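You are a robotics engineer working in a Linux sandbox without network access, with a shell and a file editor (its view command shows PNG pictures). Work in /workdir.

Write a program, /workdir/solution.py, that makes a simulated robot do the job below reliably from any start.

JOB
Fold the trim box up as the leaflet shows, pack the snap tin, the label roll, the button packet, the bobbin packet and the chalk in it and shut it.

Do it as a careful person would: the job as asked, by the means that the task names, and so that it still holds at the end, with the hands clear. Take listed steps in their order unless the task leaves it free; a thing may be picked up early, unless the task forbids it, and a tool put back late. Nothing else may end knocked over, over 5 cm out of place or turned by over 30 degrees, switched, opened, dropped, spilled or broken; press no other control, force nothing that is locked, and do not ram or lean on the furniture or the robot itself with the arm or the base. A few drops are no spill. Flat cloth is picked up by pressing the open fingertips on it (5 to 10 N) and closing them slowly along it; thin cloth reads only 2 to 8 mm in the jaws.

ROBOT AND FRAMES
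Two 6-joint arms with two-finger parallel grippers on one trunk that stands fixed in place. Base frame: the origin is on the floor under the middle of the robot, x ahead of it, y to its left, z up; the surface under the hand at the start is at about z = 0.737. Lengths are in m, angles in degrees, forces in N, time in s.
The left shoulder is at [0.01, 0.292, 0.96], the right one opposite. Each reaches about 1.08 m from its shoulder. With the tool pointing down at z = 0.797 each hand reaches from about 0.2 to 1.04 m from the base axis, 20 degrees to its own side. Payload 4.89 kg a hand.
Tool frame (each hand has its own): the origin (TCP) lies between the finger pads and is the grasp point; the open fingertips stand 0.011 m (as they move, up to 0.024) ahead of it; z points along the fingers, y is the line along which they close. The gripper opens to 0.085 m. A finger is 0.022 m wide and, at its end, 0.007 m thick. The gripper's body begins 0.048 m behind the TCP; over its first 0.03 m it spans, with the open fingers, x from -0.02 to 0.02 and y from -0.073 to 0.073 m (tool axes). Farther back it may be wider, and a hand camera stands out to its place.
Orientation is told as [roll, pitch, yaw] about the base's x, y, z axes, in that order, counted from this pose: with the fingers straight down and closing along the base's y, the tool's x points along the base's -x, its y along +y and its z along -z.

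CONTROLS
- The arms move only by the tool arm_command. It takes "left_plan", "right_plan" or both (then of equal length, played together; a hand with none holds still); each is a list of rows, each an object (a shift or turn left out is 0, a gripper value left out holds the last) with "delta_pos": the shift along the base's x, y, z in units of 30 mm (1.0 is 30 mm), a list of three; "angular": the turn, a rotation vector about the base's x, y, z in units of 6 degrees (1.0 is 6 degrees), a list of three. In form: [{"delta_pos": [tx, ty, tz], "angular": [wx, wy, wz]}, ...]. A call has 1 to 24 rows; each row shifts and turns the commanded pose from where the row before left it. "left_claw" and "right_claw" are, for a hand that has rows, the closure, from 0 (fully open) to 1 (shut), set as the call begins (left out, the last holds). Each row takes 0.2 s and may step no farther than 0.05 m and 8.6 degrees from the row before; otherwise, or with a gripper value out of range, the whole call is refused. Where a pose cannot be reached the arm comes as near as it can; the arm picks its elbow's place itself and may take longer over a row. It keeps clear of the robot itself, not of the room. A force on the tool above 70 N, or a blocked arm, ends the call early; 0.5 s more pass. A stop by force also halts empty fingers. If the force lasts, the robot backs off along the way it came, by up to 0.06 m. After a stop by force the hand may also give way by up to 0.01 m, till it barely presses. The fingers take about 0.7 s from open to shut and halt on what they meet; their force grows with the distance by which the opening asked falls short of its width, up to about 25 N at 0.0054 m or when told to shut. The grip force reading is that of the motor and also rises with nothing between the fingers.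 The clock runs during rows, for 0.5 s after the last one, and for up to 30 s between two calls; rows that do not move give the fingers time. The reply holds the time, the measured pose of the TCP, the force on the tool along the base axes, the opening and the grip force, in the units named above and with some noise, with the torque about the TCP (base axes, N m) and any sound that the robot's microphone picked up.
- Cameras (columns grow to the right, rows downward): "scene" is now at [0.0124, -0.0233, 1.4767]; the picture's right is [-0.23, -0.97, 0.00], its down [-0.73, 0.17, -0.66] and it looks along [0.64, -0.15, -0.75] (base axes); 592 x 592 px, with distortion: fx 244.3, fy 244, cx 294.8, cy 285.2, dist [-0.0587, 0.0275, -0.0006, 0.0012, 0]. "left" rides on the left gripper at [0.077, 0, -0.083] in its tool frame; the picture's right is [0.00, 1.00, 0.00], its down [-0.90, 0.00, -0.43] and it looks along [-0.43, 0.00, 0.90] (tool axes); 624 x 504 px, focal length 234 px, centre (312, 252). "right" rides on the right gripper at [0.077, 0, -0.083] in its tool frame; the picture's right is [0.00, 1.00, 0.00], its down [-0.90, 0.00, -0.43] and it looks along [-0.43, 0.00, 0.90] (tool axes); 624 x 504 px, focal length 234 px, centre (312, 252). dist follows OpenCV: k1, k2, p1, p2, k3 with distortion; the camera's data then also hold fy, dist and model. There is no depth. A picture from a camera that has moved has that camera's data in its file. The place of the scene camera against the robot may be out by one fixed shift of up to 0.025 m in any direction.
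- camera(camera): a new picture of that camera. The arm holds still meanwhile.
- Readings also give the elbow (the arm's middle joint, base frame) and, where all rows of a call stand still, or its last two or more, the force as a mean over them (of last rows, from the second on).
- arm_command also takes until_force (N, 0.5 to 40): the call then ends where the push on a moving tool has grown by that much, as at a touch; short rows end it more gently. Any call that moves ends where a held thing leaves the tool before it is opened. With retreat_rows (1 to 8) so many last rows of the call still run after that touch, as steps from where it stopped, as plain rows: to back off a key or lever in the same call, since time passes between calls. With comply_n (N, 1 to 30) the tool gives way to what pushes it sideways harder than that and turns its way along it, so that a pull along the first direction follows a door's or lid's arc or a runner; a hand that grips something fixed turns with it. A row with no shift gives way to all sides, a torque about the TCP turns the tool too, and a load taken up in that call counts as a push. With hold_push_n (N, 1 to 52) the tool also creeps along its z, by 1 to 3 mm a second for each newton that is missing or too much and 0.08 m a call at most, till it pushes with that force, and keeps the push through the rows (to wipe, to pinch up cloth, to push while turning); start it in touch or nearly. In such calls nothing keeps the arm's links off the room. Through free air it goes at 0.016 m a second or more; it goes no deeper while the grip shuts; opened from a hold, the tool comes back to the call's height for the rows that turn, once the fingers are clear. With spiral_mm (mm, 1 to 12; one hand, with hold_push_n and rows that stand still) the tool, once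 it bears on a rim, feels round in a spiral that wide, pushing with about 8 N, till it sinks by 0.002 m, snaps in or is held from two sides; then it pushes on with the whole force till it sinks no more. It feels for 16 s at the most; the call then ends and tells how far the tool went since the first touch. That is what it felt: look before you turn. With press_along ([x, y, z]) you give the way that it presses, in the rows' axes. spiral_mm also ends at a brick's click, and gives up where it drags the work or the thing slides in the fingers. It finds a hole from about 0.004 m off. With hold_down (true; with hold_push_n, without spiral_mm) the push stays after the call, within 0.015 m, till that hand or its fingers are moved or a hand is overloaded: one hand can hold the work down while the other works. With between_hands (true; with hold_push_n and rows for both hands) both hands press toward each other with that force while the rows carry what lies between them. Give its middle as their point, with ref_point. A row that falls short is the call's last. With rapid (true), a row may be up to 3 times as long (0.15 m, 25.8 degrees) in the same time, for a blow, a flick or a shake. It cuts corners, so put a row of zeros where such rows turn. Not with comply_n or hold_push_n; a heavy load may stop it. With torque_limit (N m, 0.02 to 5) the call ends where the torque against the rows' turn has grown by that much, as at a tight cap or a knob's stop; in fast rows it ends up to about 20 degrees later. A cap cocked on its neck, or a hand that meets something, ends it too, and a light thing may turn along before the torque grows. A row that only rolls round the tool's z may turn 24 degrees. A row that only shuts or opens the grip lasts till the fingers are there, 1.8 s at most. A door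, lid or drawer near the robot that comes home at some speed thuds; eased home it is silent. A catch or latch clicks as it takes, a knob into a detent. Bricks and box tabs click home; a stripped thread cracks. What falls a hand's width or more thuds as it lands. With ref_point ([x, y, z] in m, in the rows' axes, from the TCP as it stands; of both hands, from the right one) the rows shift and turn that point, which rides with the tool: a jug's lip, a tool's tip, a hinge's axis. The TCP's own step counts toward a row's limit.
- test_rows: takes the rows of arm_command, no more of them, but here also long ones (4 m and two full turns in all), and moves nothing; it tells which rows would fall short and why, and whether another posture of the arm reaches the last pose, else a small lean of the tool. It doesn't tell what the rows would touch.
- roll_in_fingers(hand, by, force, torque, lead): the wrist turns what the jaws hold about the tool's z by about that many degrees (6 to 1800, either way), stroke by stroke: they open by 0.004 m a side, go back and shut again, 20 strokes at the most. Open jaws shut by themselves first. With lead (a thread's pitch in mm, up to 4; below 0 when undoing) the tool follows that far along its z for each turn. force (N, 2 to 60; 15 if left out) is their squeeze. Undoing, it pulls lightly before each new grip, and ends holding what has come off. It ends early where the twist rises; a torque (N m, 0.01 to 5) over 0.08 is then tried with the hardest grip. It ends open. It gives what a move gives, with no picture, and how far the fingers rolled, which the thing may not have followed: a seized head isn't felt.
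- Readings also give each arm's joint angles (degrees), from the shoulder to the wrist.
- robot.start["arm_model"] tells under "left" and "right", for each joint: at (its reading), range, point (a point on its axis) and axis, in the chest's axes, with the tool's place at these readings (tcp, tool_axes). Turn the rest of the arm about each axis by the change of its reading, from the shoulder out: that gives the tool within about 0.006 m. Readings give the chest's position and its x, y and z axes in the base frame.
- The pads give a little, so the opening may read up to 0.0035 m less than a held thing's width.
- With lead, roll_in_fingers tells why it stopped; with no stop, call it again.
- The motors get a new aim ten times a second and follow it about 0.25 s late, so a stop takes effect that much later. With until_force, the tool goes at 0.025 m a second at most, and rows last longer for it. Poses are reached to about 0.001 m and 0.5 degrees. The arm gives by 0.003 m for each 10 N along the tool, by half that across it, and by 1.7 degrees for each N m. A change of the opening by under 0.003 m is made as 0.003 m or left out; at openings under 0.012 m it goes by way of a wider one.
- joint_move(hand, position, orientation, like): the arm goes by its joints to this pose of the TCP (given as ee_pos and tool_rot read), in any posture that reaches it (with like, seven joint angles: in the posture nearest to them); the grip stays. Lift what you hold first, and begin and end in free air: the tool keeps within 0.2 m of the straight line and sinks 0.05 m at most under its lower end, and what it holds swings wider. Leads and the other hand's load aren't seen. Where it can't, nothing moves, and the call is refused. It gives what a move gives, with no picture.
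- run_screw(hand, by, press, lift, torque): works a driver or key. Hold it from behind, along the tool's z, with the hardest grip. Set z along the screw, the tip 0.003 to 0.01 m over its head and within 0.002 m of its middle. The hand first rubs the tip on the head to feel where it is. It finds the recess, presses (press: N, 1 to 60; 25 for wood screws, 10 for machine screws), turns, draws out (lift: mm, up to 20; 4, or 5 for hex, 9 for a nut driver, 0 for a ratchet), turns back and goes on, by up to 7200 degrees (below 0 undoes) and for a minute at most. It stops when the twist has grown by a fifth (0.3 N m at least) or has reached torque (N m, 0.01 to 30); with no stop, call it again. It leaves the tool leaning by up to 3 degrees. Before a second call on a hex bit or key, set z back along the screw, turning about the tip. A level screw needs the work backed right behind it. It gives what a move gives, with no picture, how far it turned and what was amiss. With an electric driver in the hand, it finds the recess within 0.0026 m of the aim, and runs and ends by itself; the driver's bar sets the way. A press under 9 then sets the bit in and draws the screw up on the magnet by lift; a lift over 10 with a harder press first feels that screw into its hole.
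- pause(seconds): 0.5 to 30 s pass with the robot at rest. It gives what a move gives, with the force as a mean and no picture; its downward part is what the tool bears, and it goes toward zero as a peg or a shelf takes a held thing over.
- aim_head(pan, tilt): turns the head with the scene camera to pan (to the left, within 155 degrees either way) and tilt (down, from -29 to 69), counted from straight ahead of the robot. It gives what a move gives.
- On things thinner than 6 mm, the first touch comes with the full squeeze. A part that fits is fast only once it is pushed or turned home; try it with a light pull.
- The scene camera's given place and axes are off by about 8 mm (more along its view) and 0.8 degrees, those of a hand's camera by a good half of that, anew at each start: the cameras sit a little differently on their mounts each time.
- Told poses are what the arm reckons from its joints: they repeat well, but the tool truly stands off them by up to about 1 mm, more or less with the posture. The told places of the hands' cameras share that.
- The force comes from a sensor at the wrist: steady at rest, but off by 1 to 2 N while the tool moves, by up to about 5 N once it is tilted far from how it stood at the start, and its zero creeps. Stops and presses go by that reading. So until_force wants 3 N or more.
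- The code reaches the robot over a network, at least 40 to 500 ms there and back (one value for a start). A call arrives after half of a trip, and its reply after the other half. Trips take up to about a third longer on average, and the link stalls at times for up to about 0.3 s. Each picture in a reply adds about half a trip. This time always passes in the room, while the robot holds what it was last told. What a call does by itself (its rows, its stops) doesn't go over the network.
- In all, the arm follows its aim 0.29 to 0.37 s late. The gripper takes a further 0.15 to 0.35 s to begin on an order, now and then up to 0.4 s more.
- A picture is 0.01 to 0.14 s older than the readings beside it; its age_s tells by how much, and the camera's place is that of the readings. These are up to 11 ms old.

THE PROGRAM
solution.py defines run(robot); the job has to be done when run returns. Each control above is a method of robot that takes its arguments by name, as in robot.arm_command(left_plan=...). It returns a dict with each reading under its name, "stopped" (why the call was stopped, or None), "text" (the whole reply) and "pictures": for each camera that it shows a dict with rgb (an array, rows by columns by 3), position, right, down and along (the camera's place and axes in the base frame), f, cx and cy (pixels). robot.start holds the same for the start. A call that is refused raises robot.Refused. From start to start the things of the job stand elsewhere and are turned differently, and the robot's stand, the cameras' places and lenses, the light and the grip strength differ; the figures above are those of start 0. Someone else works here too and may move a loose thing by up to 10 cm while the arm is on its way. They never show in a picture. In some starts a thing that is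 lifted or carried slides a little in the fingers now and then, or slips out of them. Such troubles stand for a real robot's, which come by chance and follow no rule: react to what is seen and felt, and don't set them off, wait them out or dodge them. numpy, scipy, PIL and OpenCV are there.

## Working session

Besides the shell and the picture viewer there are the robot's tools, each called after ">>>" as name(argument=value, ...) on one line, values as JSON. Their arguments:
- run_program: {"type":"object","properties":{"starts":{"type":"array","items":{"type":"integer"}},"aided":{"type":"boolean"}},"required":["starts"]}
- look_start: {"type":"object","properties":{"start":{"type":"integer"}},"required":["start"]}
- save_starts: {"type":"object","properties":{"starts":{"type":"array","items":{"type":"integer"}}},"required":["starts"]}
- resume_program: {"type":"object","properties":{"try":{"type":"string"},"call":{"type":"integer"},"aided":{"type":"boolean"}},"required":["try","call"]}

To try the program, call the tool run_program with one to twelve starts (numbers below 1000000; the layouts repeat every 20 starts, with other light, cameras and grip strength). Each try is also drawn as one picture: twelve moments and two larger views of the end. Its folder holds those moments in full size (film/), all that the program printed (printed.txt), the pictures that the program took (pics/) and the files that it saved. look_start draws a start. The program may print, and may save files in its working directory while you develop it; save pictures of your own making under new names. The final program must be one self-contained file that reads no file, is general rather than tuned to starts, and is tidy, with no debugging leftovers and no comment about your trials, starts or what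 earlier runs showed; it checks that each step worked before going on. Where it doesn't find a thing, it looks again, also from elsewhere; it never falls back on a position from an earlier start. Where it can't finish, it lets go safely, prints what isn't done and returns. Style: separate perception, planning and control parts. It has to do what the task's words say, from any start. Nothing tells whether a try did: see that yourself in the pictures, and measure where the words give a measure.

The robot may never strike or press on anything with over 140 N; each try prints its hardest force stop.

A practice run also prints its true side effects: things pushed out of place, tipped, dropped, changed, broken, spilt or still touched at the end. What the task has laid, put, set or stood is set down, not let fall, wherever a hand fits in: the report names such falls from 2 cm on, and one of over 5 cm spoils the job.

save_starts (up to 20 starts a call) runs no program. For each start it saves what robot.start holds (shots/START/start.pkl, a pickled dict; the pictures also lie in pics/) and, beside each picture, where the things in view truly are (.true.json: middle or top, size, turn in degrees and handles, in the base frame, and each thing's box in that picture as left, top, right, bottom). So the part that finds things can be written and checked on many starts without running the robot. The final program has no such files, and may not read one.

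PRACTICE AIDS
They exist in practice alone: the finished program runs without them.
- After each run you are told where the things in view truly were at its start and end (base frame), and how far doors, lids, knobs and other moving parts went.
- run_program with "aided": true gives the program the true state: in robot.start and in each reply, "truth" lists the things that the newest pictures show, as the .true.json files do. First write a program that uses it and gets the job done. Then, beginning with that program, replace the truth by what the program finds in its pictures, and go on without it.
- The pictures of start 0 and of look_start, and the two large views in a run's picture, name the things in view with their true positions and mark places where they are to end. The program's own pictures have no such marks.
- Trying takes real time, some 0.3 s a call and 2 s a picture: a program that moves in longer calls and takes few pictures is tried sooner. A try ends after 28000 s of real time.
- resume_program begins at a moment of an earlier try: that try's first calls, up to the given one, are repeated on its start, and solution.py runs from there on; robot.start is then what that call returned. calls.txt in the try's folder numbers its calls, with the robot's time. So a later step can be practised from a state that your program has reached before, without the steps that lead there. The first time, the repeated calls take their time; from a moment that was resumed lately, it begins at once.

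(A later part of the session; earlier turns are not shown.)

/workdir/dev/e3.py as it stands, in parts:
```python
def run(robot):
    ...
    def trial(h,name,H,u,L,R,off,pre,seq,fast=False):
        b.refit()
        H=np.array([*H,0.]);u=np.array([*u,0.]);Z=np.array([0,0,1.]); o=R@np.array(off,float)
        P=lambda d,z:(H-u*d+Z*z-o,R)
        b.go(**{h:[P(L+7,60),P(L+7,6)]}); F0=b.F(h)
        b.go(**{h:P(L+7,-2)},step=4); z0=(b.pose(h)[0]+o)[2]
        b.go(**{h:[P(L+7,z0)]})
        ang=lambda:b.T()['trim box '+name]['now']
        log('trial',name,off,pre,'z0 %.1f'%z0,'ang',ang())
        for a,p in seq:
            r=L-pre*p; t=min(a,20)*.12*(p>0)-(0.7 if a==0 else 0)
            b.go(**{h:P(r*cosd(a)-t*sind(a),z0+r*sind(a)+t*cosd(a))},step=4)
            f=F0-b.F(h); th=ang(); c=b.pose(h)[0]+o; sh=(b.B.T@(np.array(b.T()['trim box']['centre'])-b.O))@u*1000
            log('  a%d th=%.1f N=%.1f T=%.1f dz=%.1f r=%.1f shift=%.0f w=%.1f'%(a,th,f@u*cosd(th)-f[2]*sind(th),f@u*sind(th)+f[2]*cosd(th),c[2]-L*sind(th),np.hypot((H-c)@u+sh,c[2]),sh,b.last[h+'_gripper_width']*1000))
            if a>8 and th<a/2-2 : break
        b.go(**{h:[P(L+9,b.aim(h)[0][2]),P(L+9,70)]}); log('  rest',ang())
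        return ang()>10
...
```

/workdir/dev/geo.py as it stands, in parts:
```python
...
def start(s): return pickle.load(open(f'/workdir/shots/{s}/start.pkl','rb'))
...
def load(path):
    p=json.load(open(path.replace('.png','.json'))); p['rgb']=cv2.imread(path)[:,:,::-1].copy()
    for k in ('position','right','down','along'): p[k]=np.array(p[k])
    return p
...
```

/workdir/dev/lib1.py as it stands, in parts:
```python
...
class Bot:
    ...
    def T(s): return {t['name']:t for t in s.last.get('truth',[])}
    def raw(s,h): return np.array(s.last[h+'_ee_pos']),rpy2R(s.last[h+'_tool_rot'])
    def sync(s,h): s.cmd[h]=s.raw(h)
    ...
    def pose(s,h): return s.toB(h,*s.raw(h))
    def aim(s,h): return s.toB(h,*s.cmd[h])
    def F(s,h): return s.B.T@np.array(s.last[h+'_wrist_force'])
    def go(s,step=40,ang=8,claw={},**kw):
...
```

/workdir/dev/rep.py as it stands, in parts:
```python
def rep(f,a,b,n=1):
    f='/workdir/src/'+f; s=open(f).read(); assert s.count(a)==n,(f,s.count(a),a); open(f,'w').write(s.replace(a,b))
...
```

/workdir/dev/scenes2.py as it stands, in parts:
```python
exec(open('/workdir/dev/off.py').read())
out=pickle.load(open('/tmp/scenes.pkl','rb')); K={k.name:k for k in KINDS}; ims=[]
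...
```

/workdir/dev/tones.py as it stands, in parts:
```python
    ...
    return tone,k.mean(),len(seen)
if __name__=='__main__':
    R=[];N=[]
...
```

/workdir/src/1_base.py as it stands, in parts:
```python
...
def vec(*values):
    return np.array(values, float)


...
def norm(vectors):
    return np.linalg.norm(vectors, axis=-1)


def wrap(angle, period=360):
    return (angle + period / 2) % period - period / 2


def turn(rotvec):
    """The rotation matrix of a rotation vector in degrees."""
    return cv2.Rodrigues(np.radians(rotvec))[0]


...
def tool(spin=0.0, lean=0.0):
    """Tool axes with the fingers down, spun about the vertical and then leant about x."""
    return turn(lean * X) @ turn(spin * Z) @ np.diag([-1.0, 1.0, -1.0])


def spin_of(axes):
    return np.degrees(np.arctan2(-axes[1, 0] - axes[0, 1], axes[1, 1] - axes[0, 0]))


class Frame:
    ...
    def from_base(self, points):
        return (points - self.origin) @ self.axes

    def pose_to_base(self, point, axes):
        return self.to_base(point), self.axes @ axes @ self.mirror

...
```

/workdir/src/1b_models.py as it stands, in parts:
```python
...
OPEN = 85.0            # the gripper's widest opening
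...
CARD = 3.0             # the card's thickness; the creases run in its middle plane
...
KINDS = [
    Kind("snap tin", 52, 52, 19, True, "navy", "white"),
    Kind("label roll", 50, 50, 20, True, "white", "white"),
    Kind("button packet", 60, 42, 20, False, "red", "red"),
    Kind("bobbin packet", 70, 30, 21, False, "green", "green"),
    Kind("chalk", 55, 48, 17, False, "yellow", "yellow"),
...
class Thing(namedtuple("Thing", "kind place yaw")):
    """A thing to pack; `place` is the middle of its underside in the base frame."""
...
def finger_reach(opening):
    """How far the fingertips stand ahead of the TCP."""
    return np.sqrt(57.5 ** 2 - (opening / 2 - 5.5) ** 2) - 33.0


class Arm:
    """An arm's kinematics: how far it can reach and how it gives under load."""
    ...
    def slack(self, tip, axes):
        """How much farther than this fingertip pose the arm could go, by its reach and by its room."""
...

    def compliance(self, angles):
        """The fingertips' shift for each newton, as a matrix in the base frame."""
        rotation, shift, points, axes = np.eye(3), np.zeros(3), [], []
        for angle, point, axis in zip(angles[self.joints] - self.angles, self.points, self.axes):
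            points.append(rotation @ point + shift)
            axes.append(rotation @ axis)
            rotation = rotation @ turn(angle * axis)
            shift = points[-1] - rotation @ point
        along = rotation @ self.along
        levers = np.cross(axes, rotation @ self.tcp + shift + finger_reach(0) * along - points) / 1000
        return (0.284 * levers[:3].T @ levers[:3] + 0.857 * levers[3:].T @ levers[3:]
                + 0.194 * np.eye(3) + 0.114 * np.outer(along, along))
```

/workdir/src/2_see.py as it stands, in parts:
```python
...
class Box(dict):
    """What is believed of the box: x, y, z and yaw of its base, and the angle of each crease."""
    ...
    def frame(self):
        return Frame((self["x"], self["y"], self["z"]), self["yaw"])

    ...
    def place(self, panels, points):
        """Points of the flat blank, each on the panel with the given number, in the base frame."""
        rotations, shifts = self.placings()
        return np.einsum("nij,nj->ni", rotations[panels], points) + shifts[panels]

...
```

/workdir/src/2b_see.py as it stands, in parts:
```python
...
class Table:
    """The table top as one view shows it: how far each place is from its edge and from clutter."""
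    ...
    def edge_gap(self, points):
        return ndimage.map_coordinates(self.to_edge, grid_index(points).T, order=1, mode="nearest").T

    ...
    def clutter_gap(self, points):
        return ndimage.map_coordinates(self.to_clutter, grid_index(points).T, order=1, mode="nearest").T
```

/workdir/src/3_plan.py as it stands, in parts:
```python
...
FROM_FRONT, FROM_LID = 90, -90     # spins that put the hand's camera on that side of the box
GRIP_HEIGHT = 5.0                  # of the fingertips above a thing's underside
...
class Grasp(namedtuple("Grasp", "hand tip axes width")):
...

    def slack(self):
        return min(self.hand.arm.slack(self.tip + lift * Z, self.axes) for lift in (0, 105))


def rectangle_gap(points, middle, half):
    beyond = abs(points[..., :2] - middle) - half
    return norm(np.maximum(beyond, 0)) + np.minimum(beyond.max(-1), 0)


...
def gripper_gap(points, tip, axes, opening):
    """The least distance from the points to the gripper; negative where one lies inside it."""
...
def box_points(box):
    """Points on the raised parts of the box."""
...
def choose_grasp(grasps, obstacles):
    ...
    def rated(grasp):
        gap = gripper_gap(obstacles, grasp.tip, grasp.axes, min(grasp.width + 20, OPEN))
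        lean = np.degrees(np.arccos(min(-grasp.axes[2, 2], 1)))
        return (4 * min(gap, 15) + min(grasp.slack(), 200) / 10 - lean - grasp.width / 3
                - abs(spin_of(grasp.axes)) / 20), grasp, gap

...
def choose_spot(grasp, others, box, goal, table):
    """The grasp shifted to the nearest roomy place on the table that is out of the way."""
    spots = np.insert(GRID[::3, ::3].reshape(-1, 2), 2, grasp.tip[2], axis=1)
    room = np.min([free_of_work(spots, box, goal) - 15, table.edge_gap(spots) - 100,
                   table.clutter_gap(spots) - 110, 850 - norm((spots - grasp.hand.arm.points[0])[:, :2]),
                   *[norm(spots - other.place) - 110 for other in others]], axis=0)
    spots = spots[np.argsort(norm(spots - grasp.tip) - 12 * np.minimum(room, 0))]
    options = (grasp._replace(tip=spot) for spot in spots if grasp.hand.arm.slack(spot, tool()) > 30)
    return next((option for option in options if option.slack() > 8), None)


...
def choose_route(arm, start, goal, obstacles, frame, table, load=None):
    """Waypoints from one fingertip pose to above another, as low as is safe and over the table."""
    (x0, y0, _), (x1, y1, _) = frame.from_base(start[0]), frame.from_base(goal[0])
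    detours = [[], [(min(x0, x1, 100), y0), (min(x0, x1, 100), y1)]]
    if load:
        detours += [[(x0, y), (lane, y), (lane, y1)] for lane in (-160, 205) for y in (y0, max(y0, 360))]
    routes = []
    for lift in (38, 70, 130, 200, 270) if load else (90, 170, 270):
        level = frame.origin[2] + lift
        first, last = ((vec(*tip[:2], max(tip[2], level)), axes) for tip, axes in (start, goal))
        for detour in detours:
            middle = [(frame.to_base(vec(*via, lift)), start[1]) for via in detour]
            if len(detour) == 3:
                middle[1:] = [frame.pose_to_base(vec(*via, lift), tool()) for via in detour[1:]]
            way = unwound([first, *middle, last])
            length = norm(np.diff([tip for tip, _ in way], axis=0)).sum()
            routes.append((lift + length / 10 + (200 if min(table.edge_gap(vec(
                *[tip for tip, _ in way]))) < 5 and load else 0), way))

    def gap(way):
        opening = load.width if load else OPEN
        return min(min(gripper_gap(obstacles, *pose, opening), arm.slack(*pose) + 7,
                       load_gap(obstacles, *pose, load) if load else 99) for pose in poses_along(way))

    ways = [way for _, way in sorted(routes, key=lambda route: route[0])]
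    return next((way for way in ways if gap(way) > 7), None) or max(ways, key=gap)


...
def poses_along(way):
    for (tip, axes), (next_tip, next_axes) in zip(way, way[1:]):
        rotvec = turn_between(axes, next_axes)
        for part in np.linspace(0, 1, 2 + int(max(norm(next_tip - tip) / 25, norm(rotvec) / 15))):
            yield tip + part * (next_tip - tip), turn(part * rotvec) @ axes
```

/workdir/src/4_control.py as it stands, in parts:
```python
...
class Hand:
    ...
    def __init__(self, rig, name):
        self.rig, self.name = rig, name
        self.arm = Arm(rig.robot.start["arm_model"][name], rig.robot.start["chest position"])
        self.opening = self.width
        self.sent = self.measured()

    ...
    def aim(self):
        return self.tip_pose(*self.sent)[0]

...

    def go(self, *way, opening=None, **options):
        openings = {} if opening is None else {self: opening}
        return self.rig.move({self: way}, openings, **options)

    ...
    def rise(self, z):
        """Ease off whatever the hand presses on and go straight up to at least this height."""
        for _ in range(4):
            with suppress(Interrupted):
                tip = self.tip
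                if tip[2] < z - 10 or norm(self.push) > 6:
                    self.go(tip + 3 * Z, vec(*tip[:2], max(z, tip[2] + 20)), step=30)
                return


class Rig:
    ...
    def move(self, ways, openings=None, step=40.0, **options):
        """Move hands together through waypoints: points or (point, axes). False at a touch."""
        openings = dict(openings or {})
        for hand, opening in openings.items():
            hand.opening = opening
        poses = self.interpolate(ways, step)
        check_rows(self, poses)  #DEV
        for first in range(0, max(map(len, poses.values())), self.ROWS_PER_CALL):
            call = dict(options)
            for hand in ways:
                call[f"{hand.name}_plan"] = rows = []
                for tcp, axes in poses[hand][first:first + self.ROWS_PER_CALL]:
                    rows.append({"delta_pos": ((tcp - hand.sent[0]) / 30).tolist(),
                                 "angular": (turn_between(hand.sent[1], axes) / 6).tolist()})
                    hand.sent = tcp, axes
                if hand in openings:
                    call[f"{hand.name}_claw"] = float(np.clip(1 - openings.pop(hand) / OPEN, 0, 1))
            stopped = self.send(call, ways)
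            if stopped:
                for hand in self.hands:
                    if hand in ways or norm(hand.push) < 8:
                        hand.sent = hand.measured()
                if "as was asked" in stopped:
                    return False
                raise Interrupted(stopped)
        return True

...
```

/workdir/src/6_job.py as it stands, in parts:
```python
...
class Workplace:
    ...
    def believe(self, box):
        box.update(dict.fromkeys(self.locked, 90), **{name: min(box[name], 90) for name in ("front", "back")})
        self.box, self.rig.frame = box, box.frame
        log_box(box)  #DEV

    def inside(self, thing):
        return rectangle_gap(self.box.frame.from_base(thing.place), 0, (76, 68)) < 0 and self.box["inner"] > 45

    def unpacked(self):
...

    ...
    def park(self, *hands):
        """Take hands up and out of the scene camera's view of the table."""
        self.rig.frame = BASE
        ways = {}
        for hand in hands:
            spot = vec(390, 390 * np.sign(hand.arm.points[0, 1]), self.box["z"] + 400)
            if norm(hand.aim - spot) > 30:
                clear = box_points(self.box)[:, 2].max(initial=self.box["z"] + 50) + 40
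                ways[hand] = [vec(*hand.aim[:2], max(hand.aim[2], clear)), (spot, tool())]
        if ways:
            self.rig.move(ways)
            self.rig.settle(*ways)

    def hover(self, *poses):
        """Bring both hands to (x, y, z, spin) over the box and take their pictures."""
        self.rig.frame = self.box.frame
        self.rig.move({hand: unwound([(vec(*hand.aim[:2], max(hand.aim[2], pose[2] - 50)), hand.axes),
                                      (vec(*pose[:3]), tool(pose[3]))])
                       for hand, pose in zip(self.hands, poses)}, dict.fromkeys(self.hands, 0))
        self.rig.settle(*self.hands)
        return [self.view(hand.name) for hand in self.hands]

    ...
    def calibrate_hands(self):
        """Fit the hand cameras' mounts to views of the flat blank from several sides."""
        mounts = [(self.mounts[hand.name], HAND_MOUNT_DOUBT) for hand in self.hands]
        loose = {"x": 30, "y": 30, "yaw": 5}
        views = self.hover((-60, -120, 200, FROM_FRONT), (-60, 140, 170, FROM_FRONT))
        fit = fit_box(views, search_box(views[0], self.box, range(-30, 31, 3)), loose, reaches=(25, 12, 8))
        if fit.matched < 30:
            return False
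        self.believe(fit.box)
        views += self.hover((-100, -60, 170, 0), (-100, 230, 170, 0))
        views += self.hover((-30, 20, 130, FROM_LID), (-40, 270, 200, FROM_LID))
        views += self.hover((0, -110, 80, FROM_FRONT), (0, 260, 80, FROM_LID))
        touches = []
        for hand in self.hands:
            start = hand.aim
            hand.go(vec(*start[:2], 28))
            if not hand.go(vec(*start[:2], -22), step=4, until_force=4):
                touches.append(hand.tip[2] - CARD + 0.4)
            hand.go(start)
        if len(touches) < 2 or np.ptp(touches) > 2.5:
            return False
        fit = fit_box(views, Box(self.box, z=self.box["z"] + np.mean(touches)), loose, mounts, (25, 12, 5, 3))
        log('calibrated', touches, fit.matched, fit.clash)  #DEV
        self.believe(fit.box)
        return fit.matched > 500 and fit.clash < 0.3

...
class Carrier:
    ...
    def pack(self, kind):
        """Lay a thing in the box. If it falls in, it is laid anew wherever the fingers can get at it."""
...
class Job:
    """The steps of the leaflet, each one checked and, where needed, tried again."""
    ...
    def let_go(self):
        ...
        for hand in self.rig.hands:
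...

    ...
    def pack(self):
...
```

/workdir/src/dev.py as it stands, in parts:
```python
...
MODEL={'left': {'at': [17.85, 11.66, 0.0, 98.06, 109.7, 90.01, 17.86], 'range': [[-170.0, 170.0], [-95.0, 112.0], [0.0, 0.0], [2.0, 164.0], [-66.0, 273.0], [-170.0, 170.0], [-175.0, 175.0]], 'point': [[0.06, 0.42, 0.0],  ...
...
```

```bash
cd /workdir; ls -t dev | head -30; cat dev/rep.py; cat src/1_base.py | sed -n 1,81p; sed -n '/^class Table/,$p' src/2b_see.py src/2c_see.py src/2_see.py | head -70; ls runs/074_start3028 | head -30; ls -d runs/*/state_8.pkl | wc -l
```

```text
t_park.py
scenes2.py
scenes.py
tones3.py
tones2.py
tones.py
t1.py
ends.py
lidchk2.py
lidchk.py
x_slip.py
thingstat.py
roll.py
rep.py
sum.py
resume.py
off.py
slots.py
e22.py
e21.py
build.sh
reach.py
top.py
e20.py
lib2.py
e19.py
e18.py
e17.py
l.sh
e16.py
def rep(f,a,b,n=1):
    f='/workdir/src/'+f; s=open(f).read(); assert s.count(a)==n,(f,s.count(a),a); open(f,'w').write(s.replace(a,b))
def between(f,a,b,new):
    p='/workdir/src/'+f; s=open(p).read(); i=s.index(a); j=s.index(b,i) if b else len(s); open(p,'w').write(s[:i]+new+s[j:])
"""Fold the trim box, pack the five things into it and shut it.

Lengths are in mm, angles in degrees and forces in N. The box frame lies on the table under the
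middle of the box's base: x runs across the box away from the robot, y from the front wall to the
lid. The parts of the file are: geometry, models, perception, planning, control, skills, the job.
"""
from collections import namedtuple
from contextlib import suppress
from functools import partial

import cv2
import numpy as np
from scipy import ndimage
from scipy.spatial.transform import Rotation


# ======================================================================================= geometry

X, Y, Z = np.eye(3)


def vec(*values):
    return np.array(values, float)


def sind(angle):
    return np.sin(np.radians(angle))


def cosd(angle):
    return np.cos(np.radians(angle))


def norm(vectors):
    return np.linalg.norm(vectors, axis=-1)


def wrap(angle, period=360):
    return (angle + period / 2) % period - period / 2


def turn(rotvec):
    """The rotation matrix of a rotation vector in degrees."""
    return cv2.Rodrigues(np.radians(rotvec))[0]


def turn_between(start, end):
    return Rotation.from_matrix(end @ start.T).as_rotvec(degrees=True)


def tool(spin=0.0, lean=0.0):
    """Tool axes with the fingers down, spun about the vertical and then leant about x."""
    return turn(lean * X) @ turn(spin * Z) @ np.diag([-1.0, 1.0, -1.0])


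def spin_of(axes):
    return np.degrees(np.arctan2(-axes[1, 0] - axes[0, 1], axes[1, 1] - axes[0, 0]))


class Frame:
    """A frame on the table. It is mirrored where needed to keep x pointing away from the robot."""

    def __init__(self, origin, yaw=0.0):
        self.origin = np.array(origin, float)
        self.side = 1 if cosd(yaw) >= 0 else -1
        self.axes = turn(yaw * Z) @ np.diag([self.side, 1.0, 1.0])
        self.mirror = np.diag([1.0, self.side, 1.0])

    def to_base(self, points):
        return self.origin + points @ self.axes.T

    def from_base(self, points):
        return (points - self.origin) @ self.axes

    def pose_to_base(self, point, axes):
        return self.to_base(point), self.axes @ axes @ self.mirror

    def pose_from_base(self, point, axes):
        return self.from_base(point), self.axes.T @ axes @ self.mirror


class Table:
    """The table top as one view shows it: how far each place is from its edge and from clutter."""

    CLUTTER_HEIGHT = 270

    def __init__(self, view, box, things):
        z = box["z"]
        known = list(box.faces()) + [thing.surface() for thing in things]
        known = [cv2.convexHull(grid_index(view.onto_plane(points, z))[:, ::-1].astype(np.float32))
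                 for points in known]
        free = (view.from_above(view.masks["table"], z) > 0.5) | ndimage.binary_dilation(
            fill(GRID.shape[:2], known), iterations=3)
        parts, _ = ndimage.label(ndimage.binary_opening(ndimage.binary_closing(free, iterations=3), iterations=6))
        free = parts == np.argmax(np.bincount(parts.ravel())[1:]) + 1
        top = fill(free.shape, [cv2.convexHull(np.argwhere(free)[:, ::-1].astype(np.float32))]) > 0
        self.along = turn(wrap(cv2.minAreaRect(GRID[free].astype(np.float32))[2], 90) * Z)[:2, 1]
        self.right_end = np.percentile(GRID[free] @ self.along, 0.3)
        in_front = np.maximum.accumulate(top[::-1])[::-1] & ~top
        clutter = ndimage.binary_opening(~(free | in_front), iterations=2)
        self.to_edge = ndimage.distance_transform_edt(top, CELL) - ndimage.distance_transform_edt(~top, CELL)
        self.to_clutter = ndimage.distance_transform_edt(~clutter, CELL)
        depth = ndimage.distance_transform_edt(clutter, CELL)
        self.clutter = np.vstack([np.insert(GRID[abs(depth - CELL - height / 6) < 0.6 * CELL][::2], 2, z + height, 1)
                                  for height in range(10, self.CLUTTER_HEIGHT, 25)])

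    def edge_gap(self, points):
        return ndimage.map_coordinates(self.to_edge, grid_index(points).T, order=1, mode="nearest").T

    def end_gap(self, point):
        return point[:2] @ self.along - self.right_end

    def clutter_gap(self, points):
        return ndimage.map_coordinates(self.to_clutter, grid_index(points).T, order=1, mode="nearest").T


def coverage(views, box):
    """How many more pixels of card than of table the box's silhouette covers."""
    faces = list(box.faces())
    return sum((fill(view.rgb.shape[:2], map(view.project, faces)) * (view.masks["card"] - view.masks["table"])).sum()
               for view in views)


def search_angles(views, box, names):
    """The box with these creases set so that it covers the most card and the least table."""
    def agreement(tried):
        return coverage(views, tried) - sum(abs(tried[name] - box[name]) for name in names)

    best = max([box, *[Box(box, **dict.fromkeys(names, angle)) for angle in (0, 25, 50, 90)]], key=agreement)
    for name in list(names) * 2:
        best = max([best, *[Box(best, **{name: angle}) for angle in range(0, 111, 10)]], key=agreement)
    return best


def ear_angle(view, box, name):
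    """An ear's angle from the dark and light flutes along its top edge; None if they do not show."""
    outline = vec(*PANELS[name].outline)
    x = outline[np.argmax(abs(outline[:, 0])), 0]
    edge = PANELS[name].crease + np.arange(8, 40)[:, None] * PANELS[name].outward + vec(x, 0, CARD / 2)
    panels = np.full(len(edge), list(PANELS).index(name))
    angles = np.arange(-45, 110.0)
    pixels = np.array([view.project(Box(box, **{name: angle}).place(panels, edge)) for angle in angles])
    light = np.log(view.rgb.mean(-1) + 8)
    flutes = np.max([np.median(abs(np.diff(sample(light, pixels + (u, v)))), axis=1)
                     for u in (-1, 0, 1) for v in (-1, 0, 1)], axis=0)
    return float(angles[np.argmax(flutes)]) if flutes.max() > 5 * np.median(flutes) else None


# ===================================================================================== perception

# Ranges of warmth log(R/B), greenness log(G/sqrt(RB)) and log brightness, counted from the table's.
calls.txt
film
film.png
log.txt
pics
printed.txt
solution.py
state_1.pkl
state_10.pkl
state_2.pkl
state_3.pkl
state_4.pkl
state_5.pkl
state_6.pkl
state_7.pkl
state_8.pkl
state_9.pkl
truth_004.pkl
truth_007.pkl
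truth_008.pkl
truth_011.pkl
truth_012.pkl
truth_015.pkl
truth_016.pkl
truth_020.pkl
truth_021.pkl
truth_030.pkl
truth_033.pkl
truth_034.pkl
truth_042.pkl
63
```

```bash
cd /workdir && nproc && cat > dev/fake.py <<'E'
"""Kinematic stress test of the carrying stage: reach limits, moved things, slips."""
import os
os.environ['OMP_NUM_THREADS']='1'; os.environ['OPENBLAS_NUM_THREADS']='1'
exec(open('/workdir/dev/off.py').read())
import traceback, collections, io, contextlib
VERB=os.environ.get('V')
def log(*a):
    if VERB: sys.stderr.write(' '.join(map(str,a))+'\n')
def check_reply(*a): pass
def check_rows(*a): pass
def log_things(*a): pass
def log_box(*a): pass
def say(*a,**k): pass
def site(): return '>'.join(f.name for f in traceback.extract_stack() if '/src/' in f.filename and f.name not in('move','send','go'))
class Fake:
    class Refused(Exception): pass
    def __init__(s,rng):
        s.rng=rng; s.ev=[]; s.arms={n:Arm(MODEL[n],[0,0,.96]) for n in MODEL}
        s.pose={n:(vec(390,390*sg,1150),tool()) for n,sg in(('left',1),('right',-1))}; s.open={n:85. for n in MODEL}; s.held={n:None for n in MODEL}
        s.start=dict(s.reply(),arm_model=MODEL); s.start['chest position']=[0,0,.96]; s.moves=rng.integers(1,3); s.slips=rng.integers(0,3); s.calls=0
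    def reply(s,stopped=None):
        o={'stopped':stopped,'text':''}
        for n,(p,R) in s.pose.items():
            o[n+'_ee_pos']=p/1000; o[n+'_tool_rot']=Rotation.from_matrix(R@tool().T).as_euler('xyz',degrees=True)
            o[n+'_gripper_width']=(s.held[n][1]-1 if s.held[n] else s.open[n])/1000; o[n+'_wrist_force']=[0,0,0]
        return o
    def pause(s,seconds): return s.reply()
    def tip(s,n,pose=None):
        p,R=pose or s.pose[n]; return p+R[:,2]*finger_reach(s.open[n]),R
    def free(s,q,k):
        p=s.place
        return (p.table.edge_gap(q[None])[0]>40 and p.table.clutter_gap(q[None])[0]>50 and rectangle_gap(p.box.frame.from_base(q),*s.foot)>42
                and all(norm(q-t.place)>72 for t in s.T.values() if t.kind!=k))
    def disturb(s,k):
        if s.moves and s.rng.random()<.35 and not s.place.inside(s.T[k]):
            for _ in range(30):
                q=s.T[k].place+turn(s.rng.uniform(0,360)*Z)@X*s.rng.uniform(40,100)
                if s.free(q,k): s.T[k]=s.T[k]._replace(place=q); s.moves-=1; log('MOVED',k.name,q); return
    def arm_command(s,**c):
        s.calls+=1; names=[n for n in MODEL if n+'_plan' in c]; worst=99
        for n in names:
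            if n+'_claw' in c:
                was=s.open[n]; tip,R=s.tip(n); s.open[n]=85*(1-c[n+'_claw'])
                if s.held[n] and s.open[n]>s.held[n][1]: s.drop(n)
                elif not s.held[n]:
                    for k,t in s.T.items():
                        w=k.width if k.round or abs(wrap(spin_of(R)-t.yaw,180))<45 else k.length
                        if norm(tip-t.place)<12 and s.open[n]<w<was: s.held[n]=(k,w,t.yaw-spin_of(R))
        for i in range(len(c[names[0]+'_plan'])):
            for n in names:
                r=c[n+'_plan'][i]; p,R=s.pose[n]; new=(p+30*vec(*r['delta_pos']),turn(6*vec(*r['angular']))@R); tip,R=s.tip(n,new)
                if norm(r['delta_pos'])*30>50 or norm(r['angular'])*6>8.6: s.ev.append('REFUSED '+site()); raise s.Refused('long row')
                if s.arms[n].slack(new[0]+R[:,2]*finger_reach(OPEN/2),R)<-3: s.ev.append('SHORT '+site()); log(s.ev[-1],n,tip); return s.reply()
                if s.held[n] and 'until_force' in c and tip[2]<s.floor(tip)+GRIP_HEIGHT-.5: return s.reply('the force changed by as much as was asked')
                s.pose[n]=new
                g=gripper_gap(s.obst,tip,R,s.open[n])
                if g<-3 and worst>=-3: s.ev.append('HIT '+site()); log(s.ev[-1],n,tip,g)
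                worst=min(worst,g)
                if s.held[n] and s.slips and tip[2]>s.floor(tip)+25 and s.rng.random()<.01 and not 0<rectangle_gap(s.place.box.frame.from_base(tip),0,(60,55))<70 and rectangle_gap(s.place.box.frame.from_base(tip),(0,180),(110,100))>0:
                    log('SLIP',tip); s.slips-=1; s.drop(n); return s.reply('the held thing left the tool')
        return s.reply()
    def floor(s,q): return s.place.box['z']+CARD*(rectangle_gap(s.place.box.frame.from_base(q),0,(90,85))<0)
    def drop(s,n):
        k,w,d=s.held[n]; tip,R=s.tip(n); s.held[n]=None; s.T[k]=Thing(k,vec(*tip[:2],s.floor(tip)),spin_of(R)+d)
def trial(a):
    f,seed=a; S=pickle.load(open(f,'rb')); rb=Fake(np.random.default_rng(seed)); job=Job(rb); p=rb.place=job.place
    p.believe(Box(S['box'])); K={k.name:k for k in KINDS}; p.things={K[n]:Thing(K[n],a,b) for n,a,b in S['things']}; rb.T=dict(p.things)
    p.table=Table.__new__(Table); p.table.__dict__.update({k:v.astype(float) for k,v in S['table'].items()})
    for h in job.rig.hands: h.arm.room=p.table.end_gap
    rb.obst=np.vstack([p.table.clutter,box_points(p.box)]); rb.foot=((0,85),(95,175))
    def note(view,kinds,tracking=False):
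        for k in kinds: p.things[k]=rb.T[k]
        return []
    p.note_things=note; p.view=lambda c:1; p.check_box=lambda *a,**k:None
    pick=job.carrier.pick
    def pick2(kind,grasp): rb.disturb(kind); return pick(kind,grasp)
    job.carrier.pick=pick2
    poses=(0,-75,130,FROM_FRONT),(0,290,270,FROM_LID)
    with contextlib.redirect_stdout(io.StringIO()):
        p.hover(*poses); rb.ev=[]
        for _ in range(6):
            try:
                for k in p.unpacked(): job.carrier.pack(k)
                p.park(*p.hands); p.hover(*poses); break
            except Interrupted as e:
                rb.ev.append('INTERRUPTED %s'%e)
                try: job.let_go(); p.hover(*poses)
                except Interrupted: pass
            except Unfinished as e: rb.ev.append('FAIL %s'%e); break
        else: rb.ev.append('FAIL tries')
    return f.split('/')[-2],seed,rb.ev
if __name__=='__main__':
    fs=[f for f in sorted(glob.glob('/workdir/runs/*/state_8.pkl')) if 'right_end' in pickle.load(open(f,'rb'))['table']]
    by={int(f.split('start')[1].split('/')[0])%20:f for f in fs}
    if VERB: print(trial((by[int(sys.argv[1])%20],int(sys.argv[1])))); sys.exit()
    from multiprocessing import Pool
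    jobs=[(by[s%20],s) for s in range(int(sys.argv[1]),int(sys.argv[2])) if s%20 in by]; print(len(by),'layouts',len(jobs),'trials')
    C=collections.defaultdict(list)
    with Pool() as P:
        for d,seed,ev in P.imap_unordered(trial,jobs):
            for e in set(ev): C[e].append(seed)
    for e,v in sorted(C.items()): print(len(v),e,sorted(v)[:10])
E
time python3 dev/fake.py 0 200
```

```text
2
20 layouts 200 trials
1 FAIL the snap tin is out of reach [135]
2 HIT pack>attempt>carry>pick [73, 166]
1 HIT pack>attempt>look_at [73]
1 HIT pack>attempt>rise [73]
1 HIT pack>set_aside>attempt>carry [124]
1 SHORT pack>set_aside>attempt>carry [48]
1 SHORT pack>set_aside>attempt>rise [48]
real	1m12.515s
user	2m21.938s
sys	0m0.169s
```

```bash
cd /workdir && for s in 135 73 166 124 48; do echo "== $s"; V=1 python3 dev/fake.py $s 2>&1 | grep -v -E "set down|sync" | cut -c1-200; done; time python3 dev/fake.py 200 1400
```

```text
== 135
set aside snap tin right [ 0.4  0.  -0.9] 23.029867310433772
MOVED snap tin [1131.1 -378.9  730.4]
MISHAP the snap tin is not in the fingers
('060_start155', 135, ['FAIL the snap tin is out of reach'])
== 73
pack snap tin right 44.96790943523058
MOVED snap tin [ 705.5 -282.6  741.8]
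MISHAP the snap tin is not in the fingers
pack snap tin right 7.329995122716639
HIT pack>attempt>look_at right [ 705.5 -282.6  851.8] -11.607855095507617
MOVED snap tin [ 698.  -326.7  741.8]
HIT pack>attempt>carry>pick right [ 705.5 -282.6  829.3] -17.291270195568664
HIT pack>attempt>carry>pick right [ 705.5 -282.6  770.1] -19.467275864309045
MISHAP the snap tin is not in the fingers
HIT pack>attempt>rise right [ 705.5 -282.6  774.2] -23.670004877283354
pack snap tin right 51.45117587204834
  route [-41. 349.  70.] [-41. 349.  70.] [-160.  349.   70.] [-160.   50.   70.] [-5. 50. 70.]
pack label roll left 71.22770241886042
  route [ 104. -325.   70.] [-55.  22.  70.]
pack button packet right 88.00967309954652
  route [102. 417.  70.] [102. 417.  70.] [-160.  417.   70.] [-160.  -39.   70.] [-36. -39.  70.]
SLIP [557.4 -69.9 811.8]
MISHAP the held thing left the tool
pack button packet left 18.510994184597607
  route [-160.   81.   70.] [-36. -39.  70.]
pack bobbin packet right 99.0
  route [-125.  484.   70.] [-125.  484.   70.] [-160.  484.   70.] [-160.    7.   70.] [45.  7. 70.]
pack chalk left 99.0
  route [ -17. -283.   70.] [ 32. -42.  70.]
('060_start153', 73, ['HIT pack>attempt>look_at', 'HIT pack>attempt>carry>pick', 'HIT pack>attempt>carry>pick', 'HIT pack>attempt>rise'])
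== 166
pack snap tin right 59.283322467157745
MOVED snap tin [ 766.6 -429.8  748. ]
MISHAP the snap tin is not in the fingers
pack snap tin right 63.46272526271616
  route [ 141. -496.   70.] [-5. 50. 70.]
SLIP [ 726.7 -212.   818. ]
MISHAP the held thing left the tool
pack snap tin right 19.44651616797239
  route [  84. -283.   70.] [-5. 50. 70.]
pack label roll left 58.0
  route [-88. 419.  70.] [-88. 419.  70.] [-160.  419.   70.] [-160.   22.   70.] [-55.  22.  70.]
SLIP [519.8 259.5 818. ]
MISHAP the held thing left the tool
pack label roll left 16.501828594709764
  route [-160.  171.   70.] [-55.  22.  70.]
pack button packet right 43.513882519135166
  route [ -88. -299.   70.] [-36. -39.  70.]
pack bobbin packet right 99.0
  route [  40. -354.   70.] [45.  7. 70.]
pack chalk left 51.789415033764726
MOVED chalk [749.2 404.2 748. ]
MISHAP the chalk is not in the fingers
pack chalk left 22.87304534054246
HIT pack>attempt>carry>pick left [749.2 404.2 781. ] -4.089651900640263
  route [ 57. 333. 130.] [ 57. 333. 130.] [-160.  333.  130.] [-160.  -42.  130.] [ 32. -42. 130.]
('074_start3086', 166, ['HIT pack>attempt>carry>pick'])
== 124
pack snap tin right 92.0
  route [ 156. -324.   70.] [-5. 50. 70.]
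pack label roll left 32.21976729001631
MOVED label roll [1003.6  301.2  748.1]
MISHAP the label roll is not in the fingers
set aside label roll left [ 0.2  0.  -1. ] 50.75177528520057
  route [305. 273.  70.] [211. 277.  70.]
HIT pack>set_aside>attempt>carry left [900.  305.  801.4] -3.3705551551341983
pack label roll left 25.238650861113115
MOVED label roll [935.4 274.1 748.1]
MISHAP the label roll is not in the fingers
pack label roll left 48.06584649009534
  route [236. 246.  70.] [236. 360.  70.] [-160.  360.   70.] [-160.   22.   70.] [-55.  22.  70.]
pack button packet right 60.876682421799075
  route [ -54. -362.   70.] [-36. -39.  70.]
pack bobbin packet right 99.0
  route [  -4. -452.   70.] [45.  7. 70.]
SLIP [746.1  33.3 813.3]
MISHAP the held thing left the tool
pack bobbin packet left 13.00395992593377
  route [45.  7. 38.] [45.  7. 38.]
pack chalk left 63.827782701483954
  route [218. 397.  70.] [218. 397.  70.] [-160.  397.   70.] [-160.  -42.   70.] [ 32. -42.  70.]
('074_start3124', 124, ['HIT pack>set_aside>attempt>carry'])
== 48
pack snap tin right 30.0
  route [ 237. -272.   70.] [-5. 50. 70.]
pack label roll left 97.8050202627779
  route [ 90. 414.  70.] [ 90. 414.  70.] [-160.  414.   70.] [-160.   22.   70.] [-55.  22.  70.]
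pack button packet right 99.0
  route [ 122. -276.   70.] [-36. -39.  70.]
pack bobbin packet right 99.0
MOVED bobbin packet [ 626.5 -387.6  736. ]
MISHAP the bobbin packet is not in the fingers
pack bobbin packet right 99.0
  route [ -13. -340.   70.] [45.  7. 70.]
pack chalk left 19.83288537639774
  route [218. 247. 130.] [ 32. -42. 130.]
SLIP [790.3  97.1 866. ]
MISHAP the held thing left the tool
set aside chalk left [-0.4 -0.4 -0.8] 6.348556971058358
  route [152. 144.  38.] [182. 412.  38.]
SHORT pack>set_aside>attempt>carry left [853.6 395.1 806. ]
MISHAP an arm fell short of its aim
SHORT pack>set_aside>attempt>rise left [841.2 383.9 866. ]
SHORT pack>set_aside>attempt>rise left [841.2 383.9 866. ]
SHORT pack>set_aside>attempt>rise left [841.2 383.9 866. ]
SHORT pack>set_aside>attempt>rise left [841.2 383.9 866. ]
pack chalk left 74.11307934499615
  route [183. 413.  70.] [183. 413.  70.] [-160.  413.   70.] [-160.  -42.   70.] [ 32. -42.  70.]
('074_start3148', 48, ['SHORT pack>set_aside>attempt>carry', 'SHORT pack>set_aside>attempt>rise', 'SHORT pack>set_aside>attempt>rise', 'SHORT pack>set_aside>attempt>rise', 'SHORT pack>set_aside>attemp
20 layouts 1200 trials
1 FAIL the chalk could not be packed [232]
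1 FAIL the label roll could not be packed [308]
1 FAIL the label roll is out of reach [403]
5 FAIL the snap tin is out of reach [215, 295, 515, 555, 695]
11 HIT pack>attempt>carry>lower>travel [249, 404, 430, 514, 520, 611, 913, 1080, 1133, 1193]
15 HIT pack>attempt>carry>pick [249, 404, 430, 514, 520, 611, 870, 913, 924, 950]
2 HIT pack>attempt>look_at [514, 1080]
8 HIT pack>attempt>look_at>travel [244, 414, 494, 664, 714, 1014, 1234, 1394]
7 HIT pack>set_aside>attempt>carry [204, 244, 392, 664, 684, 1024, 1044]
3 HIT pack>set_aside>attempt>carry>pick [575, 836, 1120]
2 HIT pack>set_aside>attempt>carry>pick>grip [575, 836]
1 HIT pack>set_aside>attempt>look_at [1120]
1 HIT pack>set_aside>attempt>rise [575]
1 SHORT pack>attempt>look_at>park [232]
1 SHORT pack>attempt>look_at>travel [1135]
1 SHORT pack>attempt>rise [1135]
4 SHORT pack>set_aside>attempt>carry [348, 448, 1135, 1272]
2 SHORT pack>set_aside>attempt>look_at>travel [308, 1272]
4 SHORT pack>set_aside>attempt>rise [348, 448, 1135, 1272]
real	7m55.039s
user	15m29.388s
sys	0m0.418s
```

```bash
cd /workdir && cp -r src keep/src_c && python3 - <<'E'
exec(open('/workdir/dev/rep.py').read())
rep('1b_models.py','''    def compliance(self, angles):''','''    def lifted(self, tip, axes, z):
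        """The fingertips raised to at least this height, and drawn toward the shoulder if the reach needs it."""
        top, inward = vec(*tip[:2], max(tip[2], z)), vec(*(self.points[0] - tip)[:2], 0)
        options = (top + back * inward / norm(inward) for back in range(0, 150, 5))
        return next((option for option in options if self.slack(option, axes) > 2), top)

    def compliance(self, angles):''')
rep('3_plan.py','''    def slack(self):
        return min(self.hand.arm.slack(self.tip + lift * Z, self.axes) for lift in (0, 105))
''','''    def slack(self):
        return min(self.hand.arm.slack(tip, self.axes) for tip in (self.tip, self.tip + 105 * Z, self.hover()[0]))

    def room(self, obstacles):
        """The open gripper's least distance from the obstacles on its way down from hovering."""
        return min(gripper_gap(obstacles, *pose, min(self.width + 20, OPEN))
                   for pose in poses_along([self.hover(), (self.tip, self.axes)]))
''')
rep('3_plan.py','''        gap = gripper_gap(obstacles, grasp.tip, grasp.axes, min(grasp.width + 20, OPEN))
''','''        gap = grasp.room(obstacles)
''')
rep('3_plan.py','''    return next((option for option in options if option.slack() > 8), None)''','''    raised = box_points(box)
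    return next((option for option in options if option.slack() > 8 and option.room(raised) > 8), None)''')
rep('3_plan.py','''        first, last = ((vec(*tip[:2], max(tip[2], level)), axes) for tip, axes in (start, goal))
''','''        first, last = (arm.lifted(*start, level), start[1]), (vec(*goal[0][:2], max(goal[0][2], level)), goal[1])
''')
rep('4_control.py','''    def go(self, *way, opening=None, **options):''','''    def above(self, tip, z):
        """A point within reach over this one, at least so high."""
        frame = self.rig.frame
        return frame.from_base(self.arm.lifted(*frame.pose_to_base(tip, self.axes), frame.origin[2] + z))

    def go(self, *way, opening=None, **options):''')
rep('4_control.py','''self.go(tip + 3 * Z, vec(*tip[:2], max(z, tip[2] + 20)), step=30)''','''self.go(tip + 3 * Z, self.above(tip + 20 * Z, z), step=30)''')
rep('4_control.py','''presses on and go straight up to at least''','''presses on and go up to at least''')
rep('6_job.py','''[vec(*hand.aim[:2], max(hand.aim[2], clear)), (spot, tool())]''','''[hand.above(hand.aim, clear), (spot, tool())]''')
rep('6_job.py','''(vec(*hand.aim[:2], max(hand.aim[2], pose[2] - 50)), hand.axes)''','''(hand.above(hand.aim, pose[2] - 50), hand.axes)''')
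s=open('dev/fake.py').read()
s=s.replace("for s in range(int(sys.argv[1]),int(sys.argv[2])) if","for s in (range(int(sys.argv[1]),int(sys.argv[2])) if len(sys.argv)==3 else map(int,sys.argv[1:])) if")
open('dev/fake.py','w').write(s)
E
time python3 dev/fake.py 73 166 124 48 232 308 403 249 404 430 514 520 611 913 1080 1133 1193 870 924 950 244 414 494 664 714 1014 1234 1394 204 392 684 1024 1044 575 836 1120 1135 348 448 1272
```

```text
20 layouts 40 trials
1 FAIL the label roll is out of reach [403]
10 HIT pack>attempt>look_at>travel [244, 348, 404, 414, 494, 664, 714, 1014, 1234, 1394]
5 HIT pack>set_aside>attempt>carry [244, 249, 348, 404, 664]
1 HIT pack>set_aside>attempt>carry>grip [348]
3 HIT pack>set_aside>attempt>carry>lower [249, 348, 404]
2 HIT pack>set_aside>attempt>carry>lower>travel [348, 1272]
5 HIT pack>set_aside>attempt>carry>pick [48, 348, 575, 836, 1272]
4 HIT pack>set_aside>attempt>carry>pick>grip [48, 575, 836, 1272]
1 HIT pack>set_aside>attempt>rise [575]
real	0m20.564s
user	0m39.818s
sys	0m0.071s
```

```bash
cd /workdir && sed -i "s/log(s.ev\[-1\],n,tip,g)/log(s.ev[-1],n,'row',i,tip,'box',s.place.box.frame.from_base(tip),'spin %.0f gap %.0f clutter %.0f'%(spin_of(R),g,gripper_gap(s.place.table.clutter,tip,R,s.open[n])))/" dev/fake.py && for s in 403 244 414 494 714 249 404 348 575 836 48; do echo "== $s"; V=1 python3 dev/fake.py $s 2>&1 | grep -v -E "set down|sync|^\(" | grep -B3 -A1 -E "HIT|SHORT" | cut -c1-170; done; V=1 python3 dev/fake.py 403 2>&1 | tail -4
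```

```text
== 403
== 244
MISHAP the label roll is not in the fingers
set aside label roll left [-0.2 -0.4 -0.9] 24.65017135255553
  route [143. 254. 200.] [108. 428. 200.]
HIT pack>set_aside>attempt>carry left row 1 [814.8 472.  799.3] box [117.5 445.1  51.2] spin -120 gap -10 clutter -10
pack label roll left 66.06494146273292
HIT pack>attempt>look_at>travel left row 0 [826.9 493.  887. ] box [129.8 465.9 139. ] spin -120 gap -16 clutter -16
  route [108. 429.  70.] [108. 429.  70.] [-160.  429.   70.] [-160.   22.   70.] [-55.  22.  70.]
== 414
pack snap tin left 16.84269949617328
  route [-5. 50. 38.] [-5. 50. 38.]
pack label roll left 87.01066565229516
HIT pack>attempt>look_at>travel left row 6 [838.2 216.2 919.1] box [ 76.6 214.8 170. ] spin 39 gap -5 clutter 86
  route [175. 413.  70.] [175. 413.  70.] [-160.  413.   70.] [-160.   22.   70.] [-55.  22.  70.]
== 494
pack snap tin left 16.84269949617328
  route [-5. 50. 38.] [-5. 50. 38.]
pack label roll left 87.01066565229516
HIT pack>attempt>look_at>travel left row 6 [838.2 216.2 919.1] box [ 76.6 214.8 170. ] spin 39 gap -5 clutter 86
  route [175. 413.  70.] [175. 413.  70.] [-160.  413.   70.] [-160.   22.   70.] [-55.  22.  70.]
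== 714
pack snap tin left 24.640218374571987
  route [ 1. 28. 38.] [-5. 50. 38.]
pack label roll left 87.01066565229516
HIT pack>attempt>look_at>travel left row 6 [838.2 216.2 919.1] box [ 76.6 214.8 170. ] spin 39 gap -5 clutter 86
  route [175. 413.  70.] [175. 413.  70.] [-160.  413.   70.] [-160.   22.   70.] [-55.  22.  70.]
== 249
MISHAP the chalk is not in the fingers
set aside chalk left [ 0.1 -0.2 -1. ] 25.672348196893736
  route [-12. 334.  70.] [-66. 424.  70.]
HIT pack>set_aside>attempt>carry>lower left row 2 [685.  425.  799.6] box [-66.  423.9  55.4] spin -68 gap -4 clutter -4
HIT pack>set_aside>attempt>carry left row 0 [683.4 428.9 769.8] box [-67.6 427.7  25.6] spin -68 gap -7 clutter -7
pack chalk left 28.996209200425668
== 404
MISHAP the label roll is not in the fingers
set aside label roll left [-0.1 -0.4 -0.9] 17.201480496892202
  route [157. 255. 130.] [108. 428. 130.]
HIT pack>set_aside>attempt>carry>lower left row 9 [805.  455.  765.9] box [107.6 428.1  17.8] spin -105 gap -3 clutter -3
HIT pack>set_aside>attempt>carry left row 0 [807.1 462.9 773.4] box [109.7 436.   25.3] spin -105 gap -6 clutter -6
pack label roll left 66.29194236697674
HIT pack>attempt>look_at>travel left row 0 [816.4 497.4 887. ] box [119.3 470.4 139. ] spin -105 gap -21 clutter -21
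MOVED label roll [759.7 463.7 748.1]
== 348
MOVED chalk [788.4 141.1 736. ]
MISHAP the chalk is not in the fingers
set aside chalk left [-0.1  0.4 -0.9] -3.904743429957932
HIT pack>set_aside>attempt>carry>pick left row 1 [790.4 133.8 760.1] box [151.7 180.6  24.1] spin 105 gap -4 clutter 42
  route [150. 188. 200.] [227. 292. 200.]
HIT pack>set_aside>attempt>carry>lower>travel left row 0 [788.4 141.1 767.2] box [149.7 187.9  31.2] spin 105 gap -5 clutter 46
HIT pack>set_aside>attempt>carry>lower left row 4 [865.  245.  778.4] box [226.6 291.6  42.4] spin 105 gap -3 clutter -3
HIT pack>set_aside>attempt>carry>grip left row 0 [865. 245. 744.] box [226.6 291.6   8. ] spin 105 gap -7 clutter -7
HIT pack>set_aside>attempt>carry left row 0 [867.1 237.1 761.3] box [228.7 283.8  25.3] spin 105 gap -11 clutter -11
pack chalk left 49.71722685278519
HIT pack>attempt>look_at>travel left row 0 [868.5 205.2 873.7] box [230.  251.9 137.7] spin 105 gap -4 clutter -4
  route [227. 291. 130.] [ 32. -42. 130.]
== 575
MISHAP the chalk is not in the fingers
set aside chalk right [ 0.4  0.  -0.9] -6.150841281053673
MOVED chalk [999.5 -30.5 730.4]
HIT pack>set_aside>attempt>carry>pick right row 0 [939.6 -59.6 758.7] box [195.5  47.6  28.3] spin 2 gap -4 clutter 65
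HIT pack>set_aside>attempt>carry>pick>grip right row 0 [949.1 -59.2 737.4] box [205.   46.6   7. ] spin 2 gap -4 clutter 70
HIT pack>set_aside>attempt>carry>pick>grip right row 0 [949.1 -59.2 737.4] box [205.   46.6   7. ] spin 2 gap -4 clutter 65
MISHAP the chalk is not in the fingers
HIT pack>set_aside>attempt>rise right row 0 [949.1 -59.2 740.4] box [205.   46.6  10. ] spin 2 gap -3 clutter 64
set aside chalk right [ 0.6  0.  -0.8] 3.084832851100316
== 836
MOVED bobbin packet [1000.1 -120.7  745.8]
MISHAP the bobbin packet is not in the fingers
set aside bobbin packet right [ 0.6  0.1 -0.8] -3.076092063728126
HIT pack>set_aside>attempt>carry>pick right row 5 [1000.1 -120.7  753.7] box [ 312.1 -216.6    7.9] spin 6 gap -3 clutter -3
HIT pack>set_aside>attempt>carry>pick>grip right row 0 [1000.1 -120.7  753.7] box [ 312.1 -216.6    7.9] spin 6 gap -3 clutter -3
  route [ 312. -217.  130.] [ 187. -293.  130.]
== 48
SLIP [790.3  97.1 866. ]
MISHAP the held thing left the tool
set aside chalk left [-0.3 -0.3 -0.9] -7.717246327290155
HIT pack>set_aside>attempt>carry>pick left row 4 [791.7  98.3 747.3] box [153.  145.2  11.3] spin 42 gap -5 clutter 23
HIT pack>set_aside>attempt>carry>pick>grip left row 0 [790.3  97.1 743. ] box [151.6 143.9   7. ] spin 42 gap -8 clutter 24
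  route [152. 144.  70.] [197. 397.  70.]
set aside label roll left [ 0.4  0.  -0.9] 24.84152554269565
MOVED label roll [1144.1  426.5  746.8]
MISHAP the label roll is not in the fingers
('074_start3103', 403, ['FAIL the label roll is out of reach'])
```

```bash
cd /workdir && python3 - <<'E'
exec(open('/workdir/dev/rep.py').read())
rep('3_plan.py','''        first, last = (arm.lifted(*start, level), start[1]), (vec(*goal[0][:2], max(goal[0][2], level)), goal[1])
''','''        first, last = ((arm.lifted(tip, axes, level), axes) for tip, axes in (start, goal))
''')
rep('3_plan.py','''    raised = box_points(box)
    return next((option for option in options if option.slack() > 8 and option.room(raised) > 8), None)''','''    obstacles = np.vstack([table.clutter, box_points(box)])
    return next((option for option in options if option.slack() > 8 and option.room(obstacles) > 8), None)''')
E
time python3 dev/fake.py 73 166 124 48 232 308 249 404 430 514 520 611 913 1080 1133 1193 870 924 950 244 414 494 664 714 1014 1234 1394 204 392 684 1024 1044 575 836 1120 1135 348 448 1272; time python3 dev/fake.py 2000 3000
```

```text
20 layouts 39 trials
2 HIT pack>set_aside>attempt>carry>lower>travel [348, 1272]
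5 HIT pack>set_aside>attempt>carry>pick [48, 348, 575, 836, 1272]
4 HIT pack>set_aside>attempt>carry>pick>grip [48, 575, 836, 1272]
1 HIT pack>set_aside>attempt>rise [575]
20 layouts 1000 trials
5 FAIL the snap tin is out of reach [2015, 2335, 2507, 2595, 2735]
2 HIT pack>set_aside>attempt>carry>lower>travel [2255, 2819]
4 HIT pack>set_aside>attempt>carry>pick [2048, 2219, 2255, 2819]
4 HIT pack>set_aside>attempt>carry>pick>grip [2048, 2219, 2255, 2819]
1 HIT pack>set_aside>attempt>look_at [2157]
real	0m17.404s
user	0m33.851s
sys	0m0.084s

real	6m46.931s
user	13m22.868s
sys	0m0.438s
```

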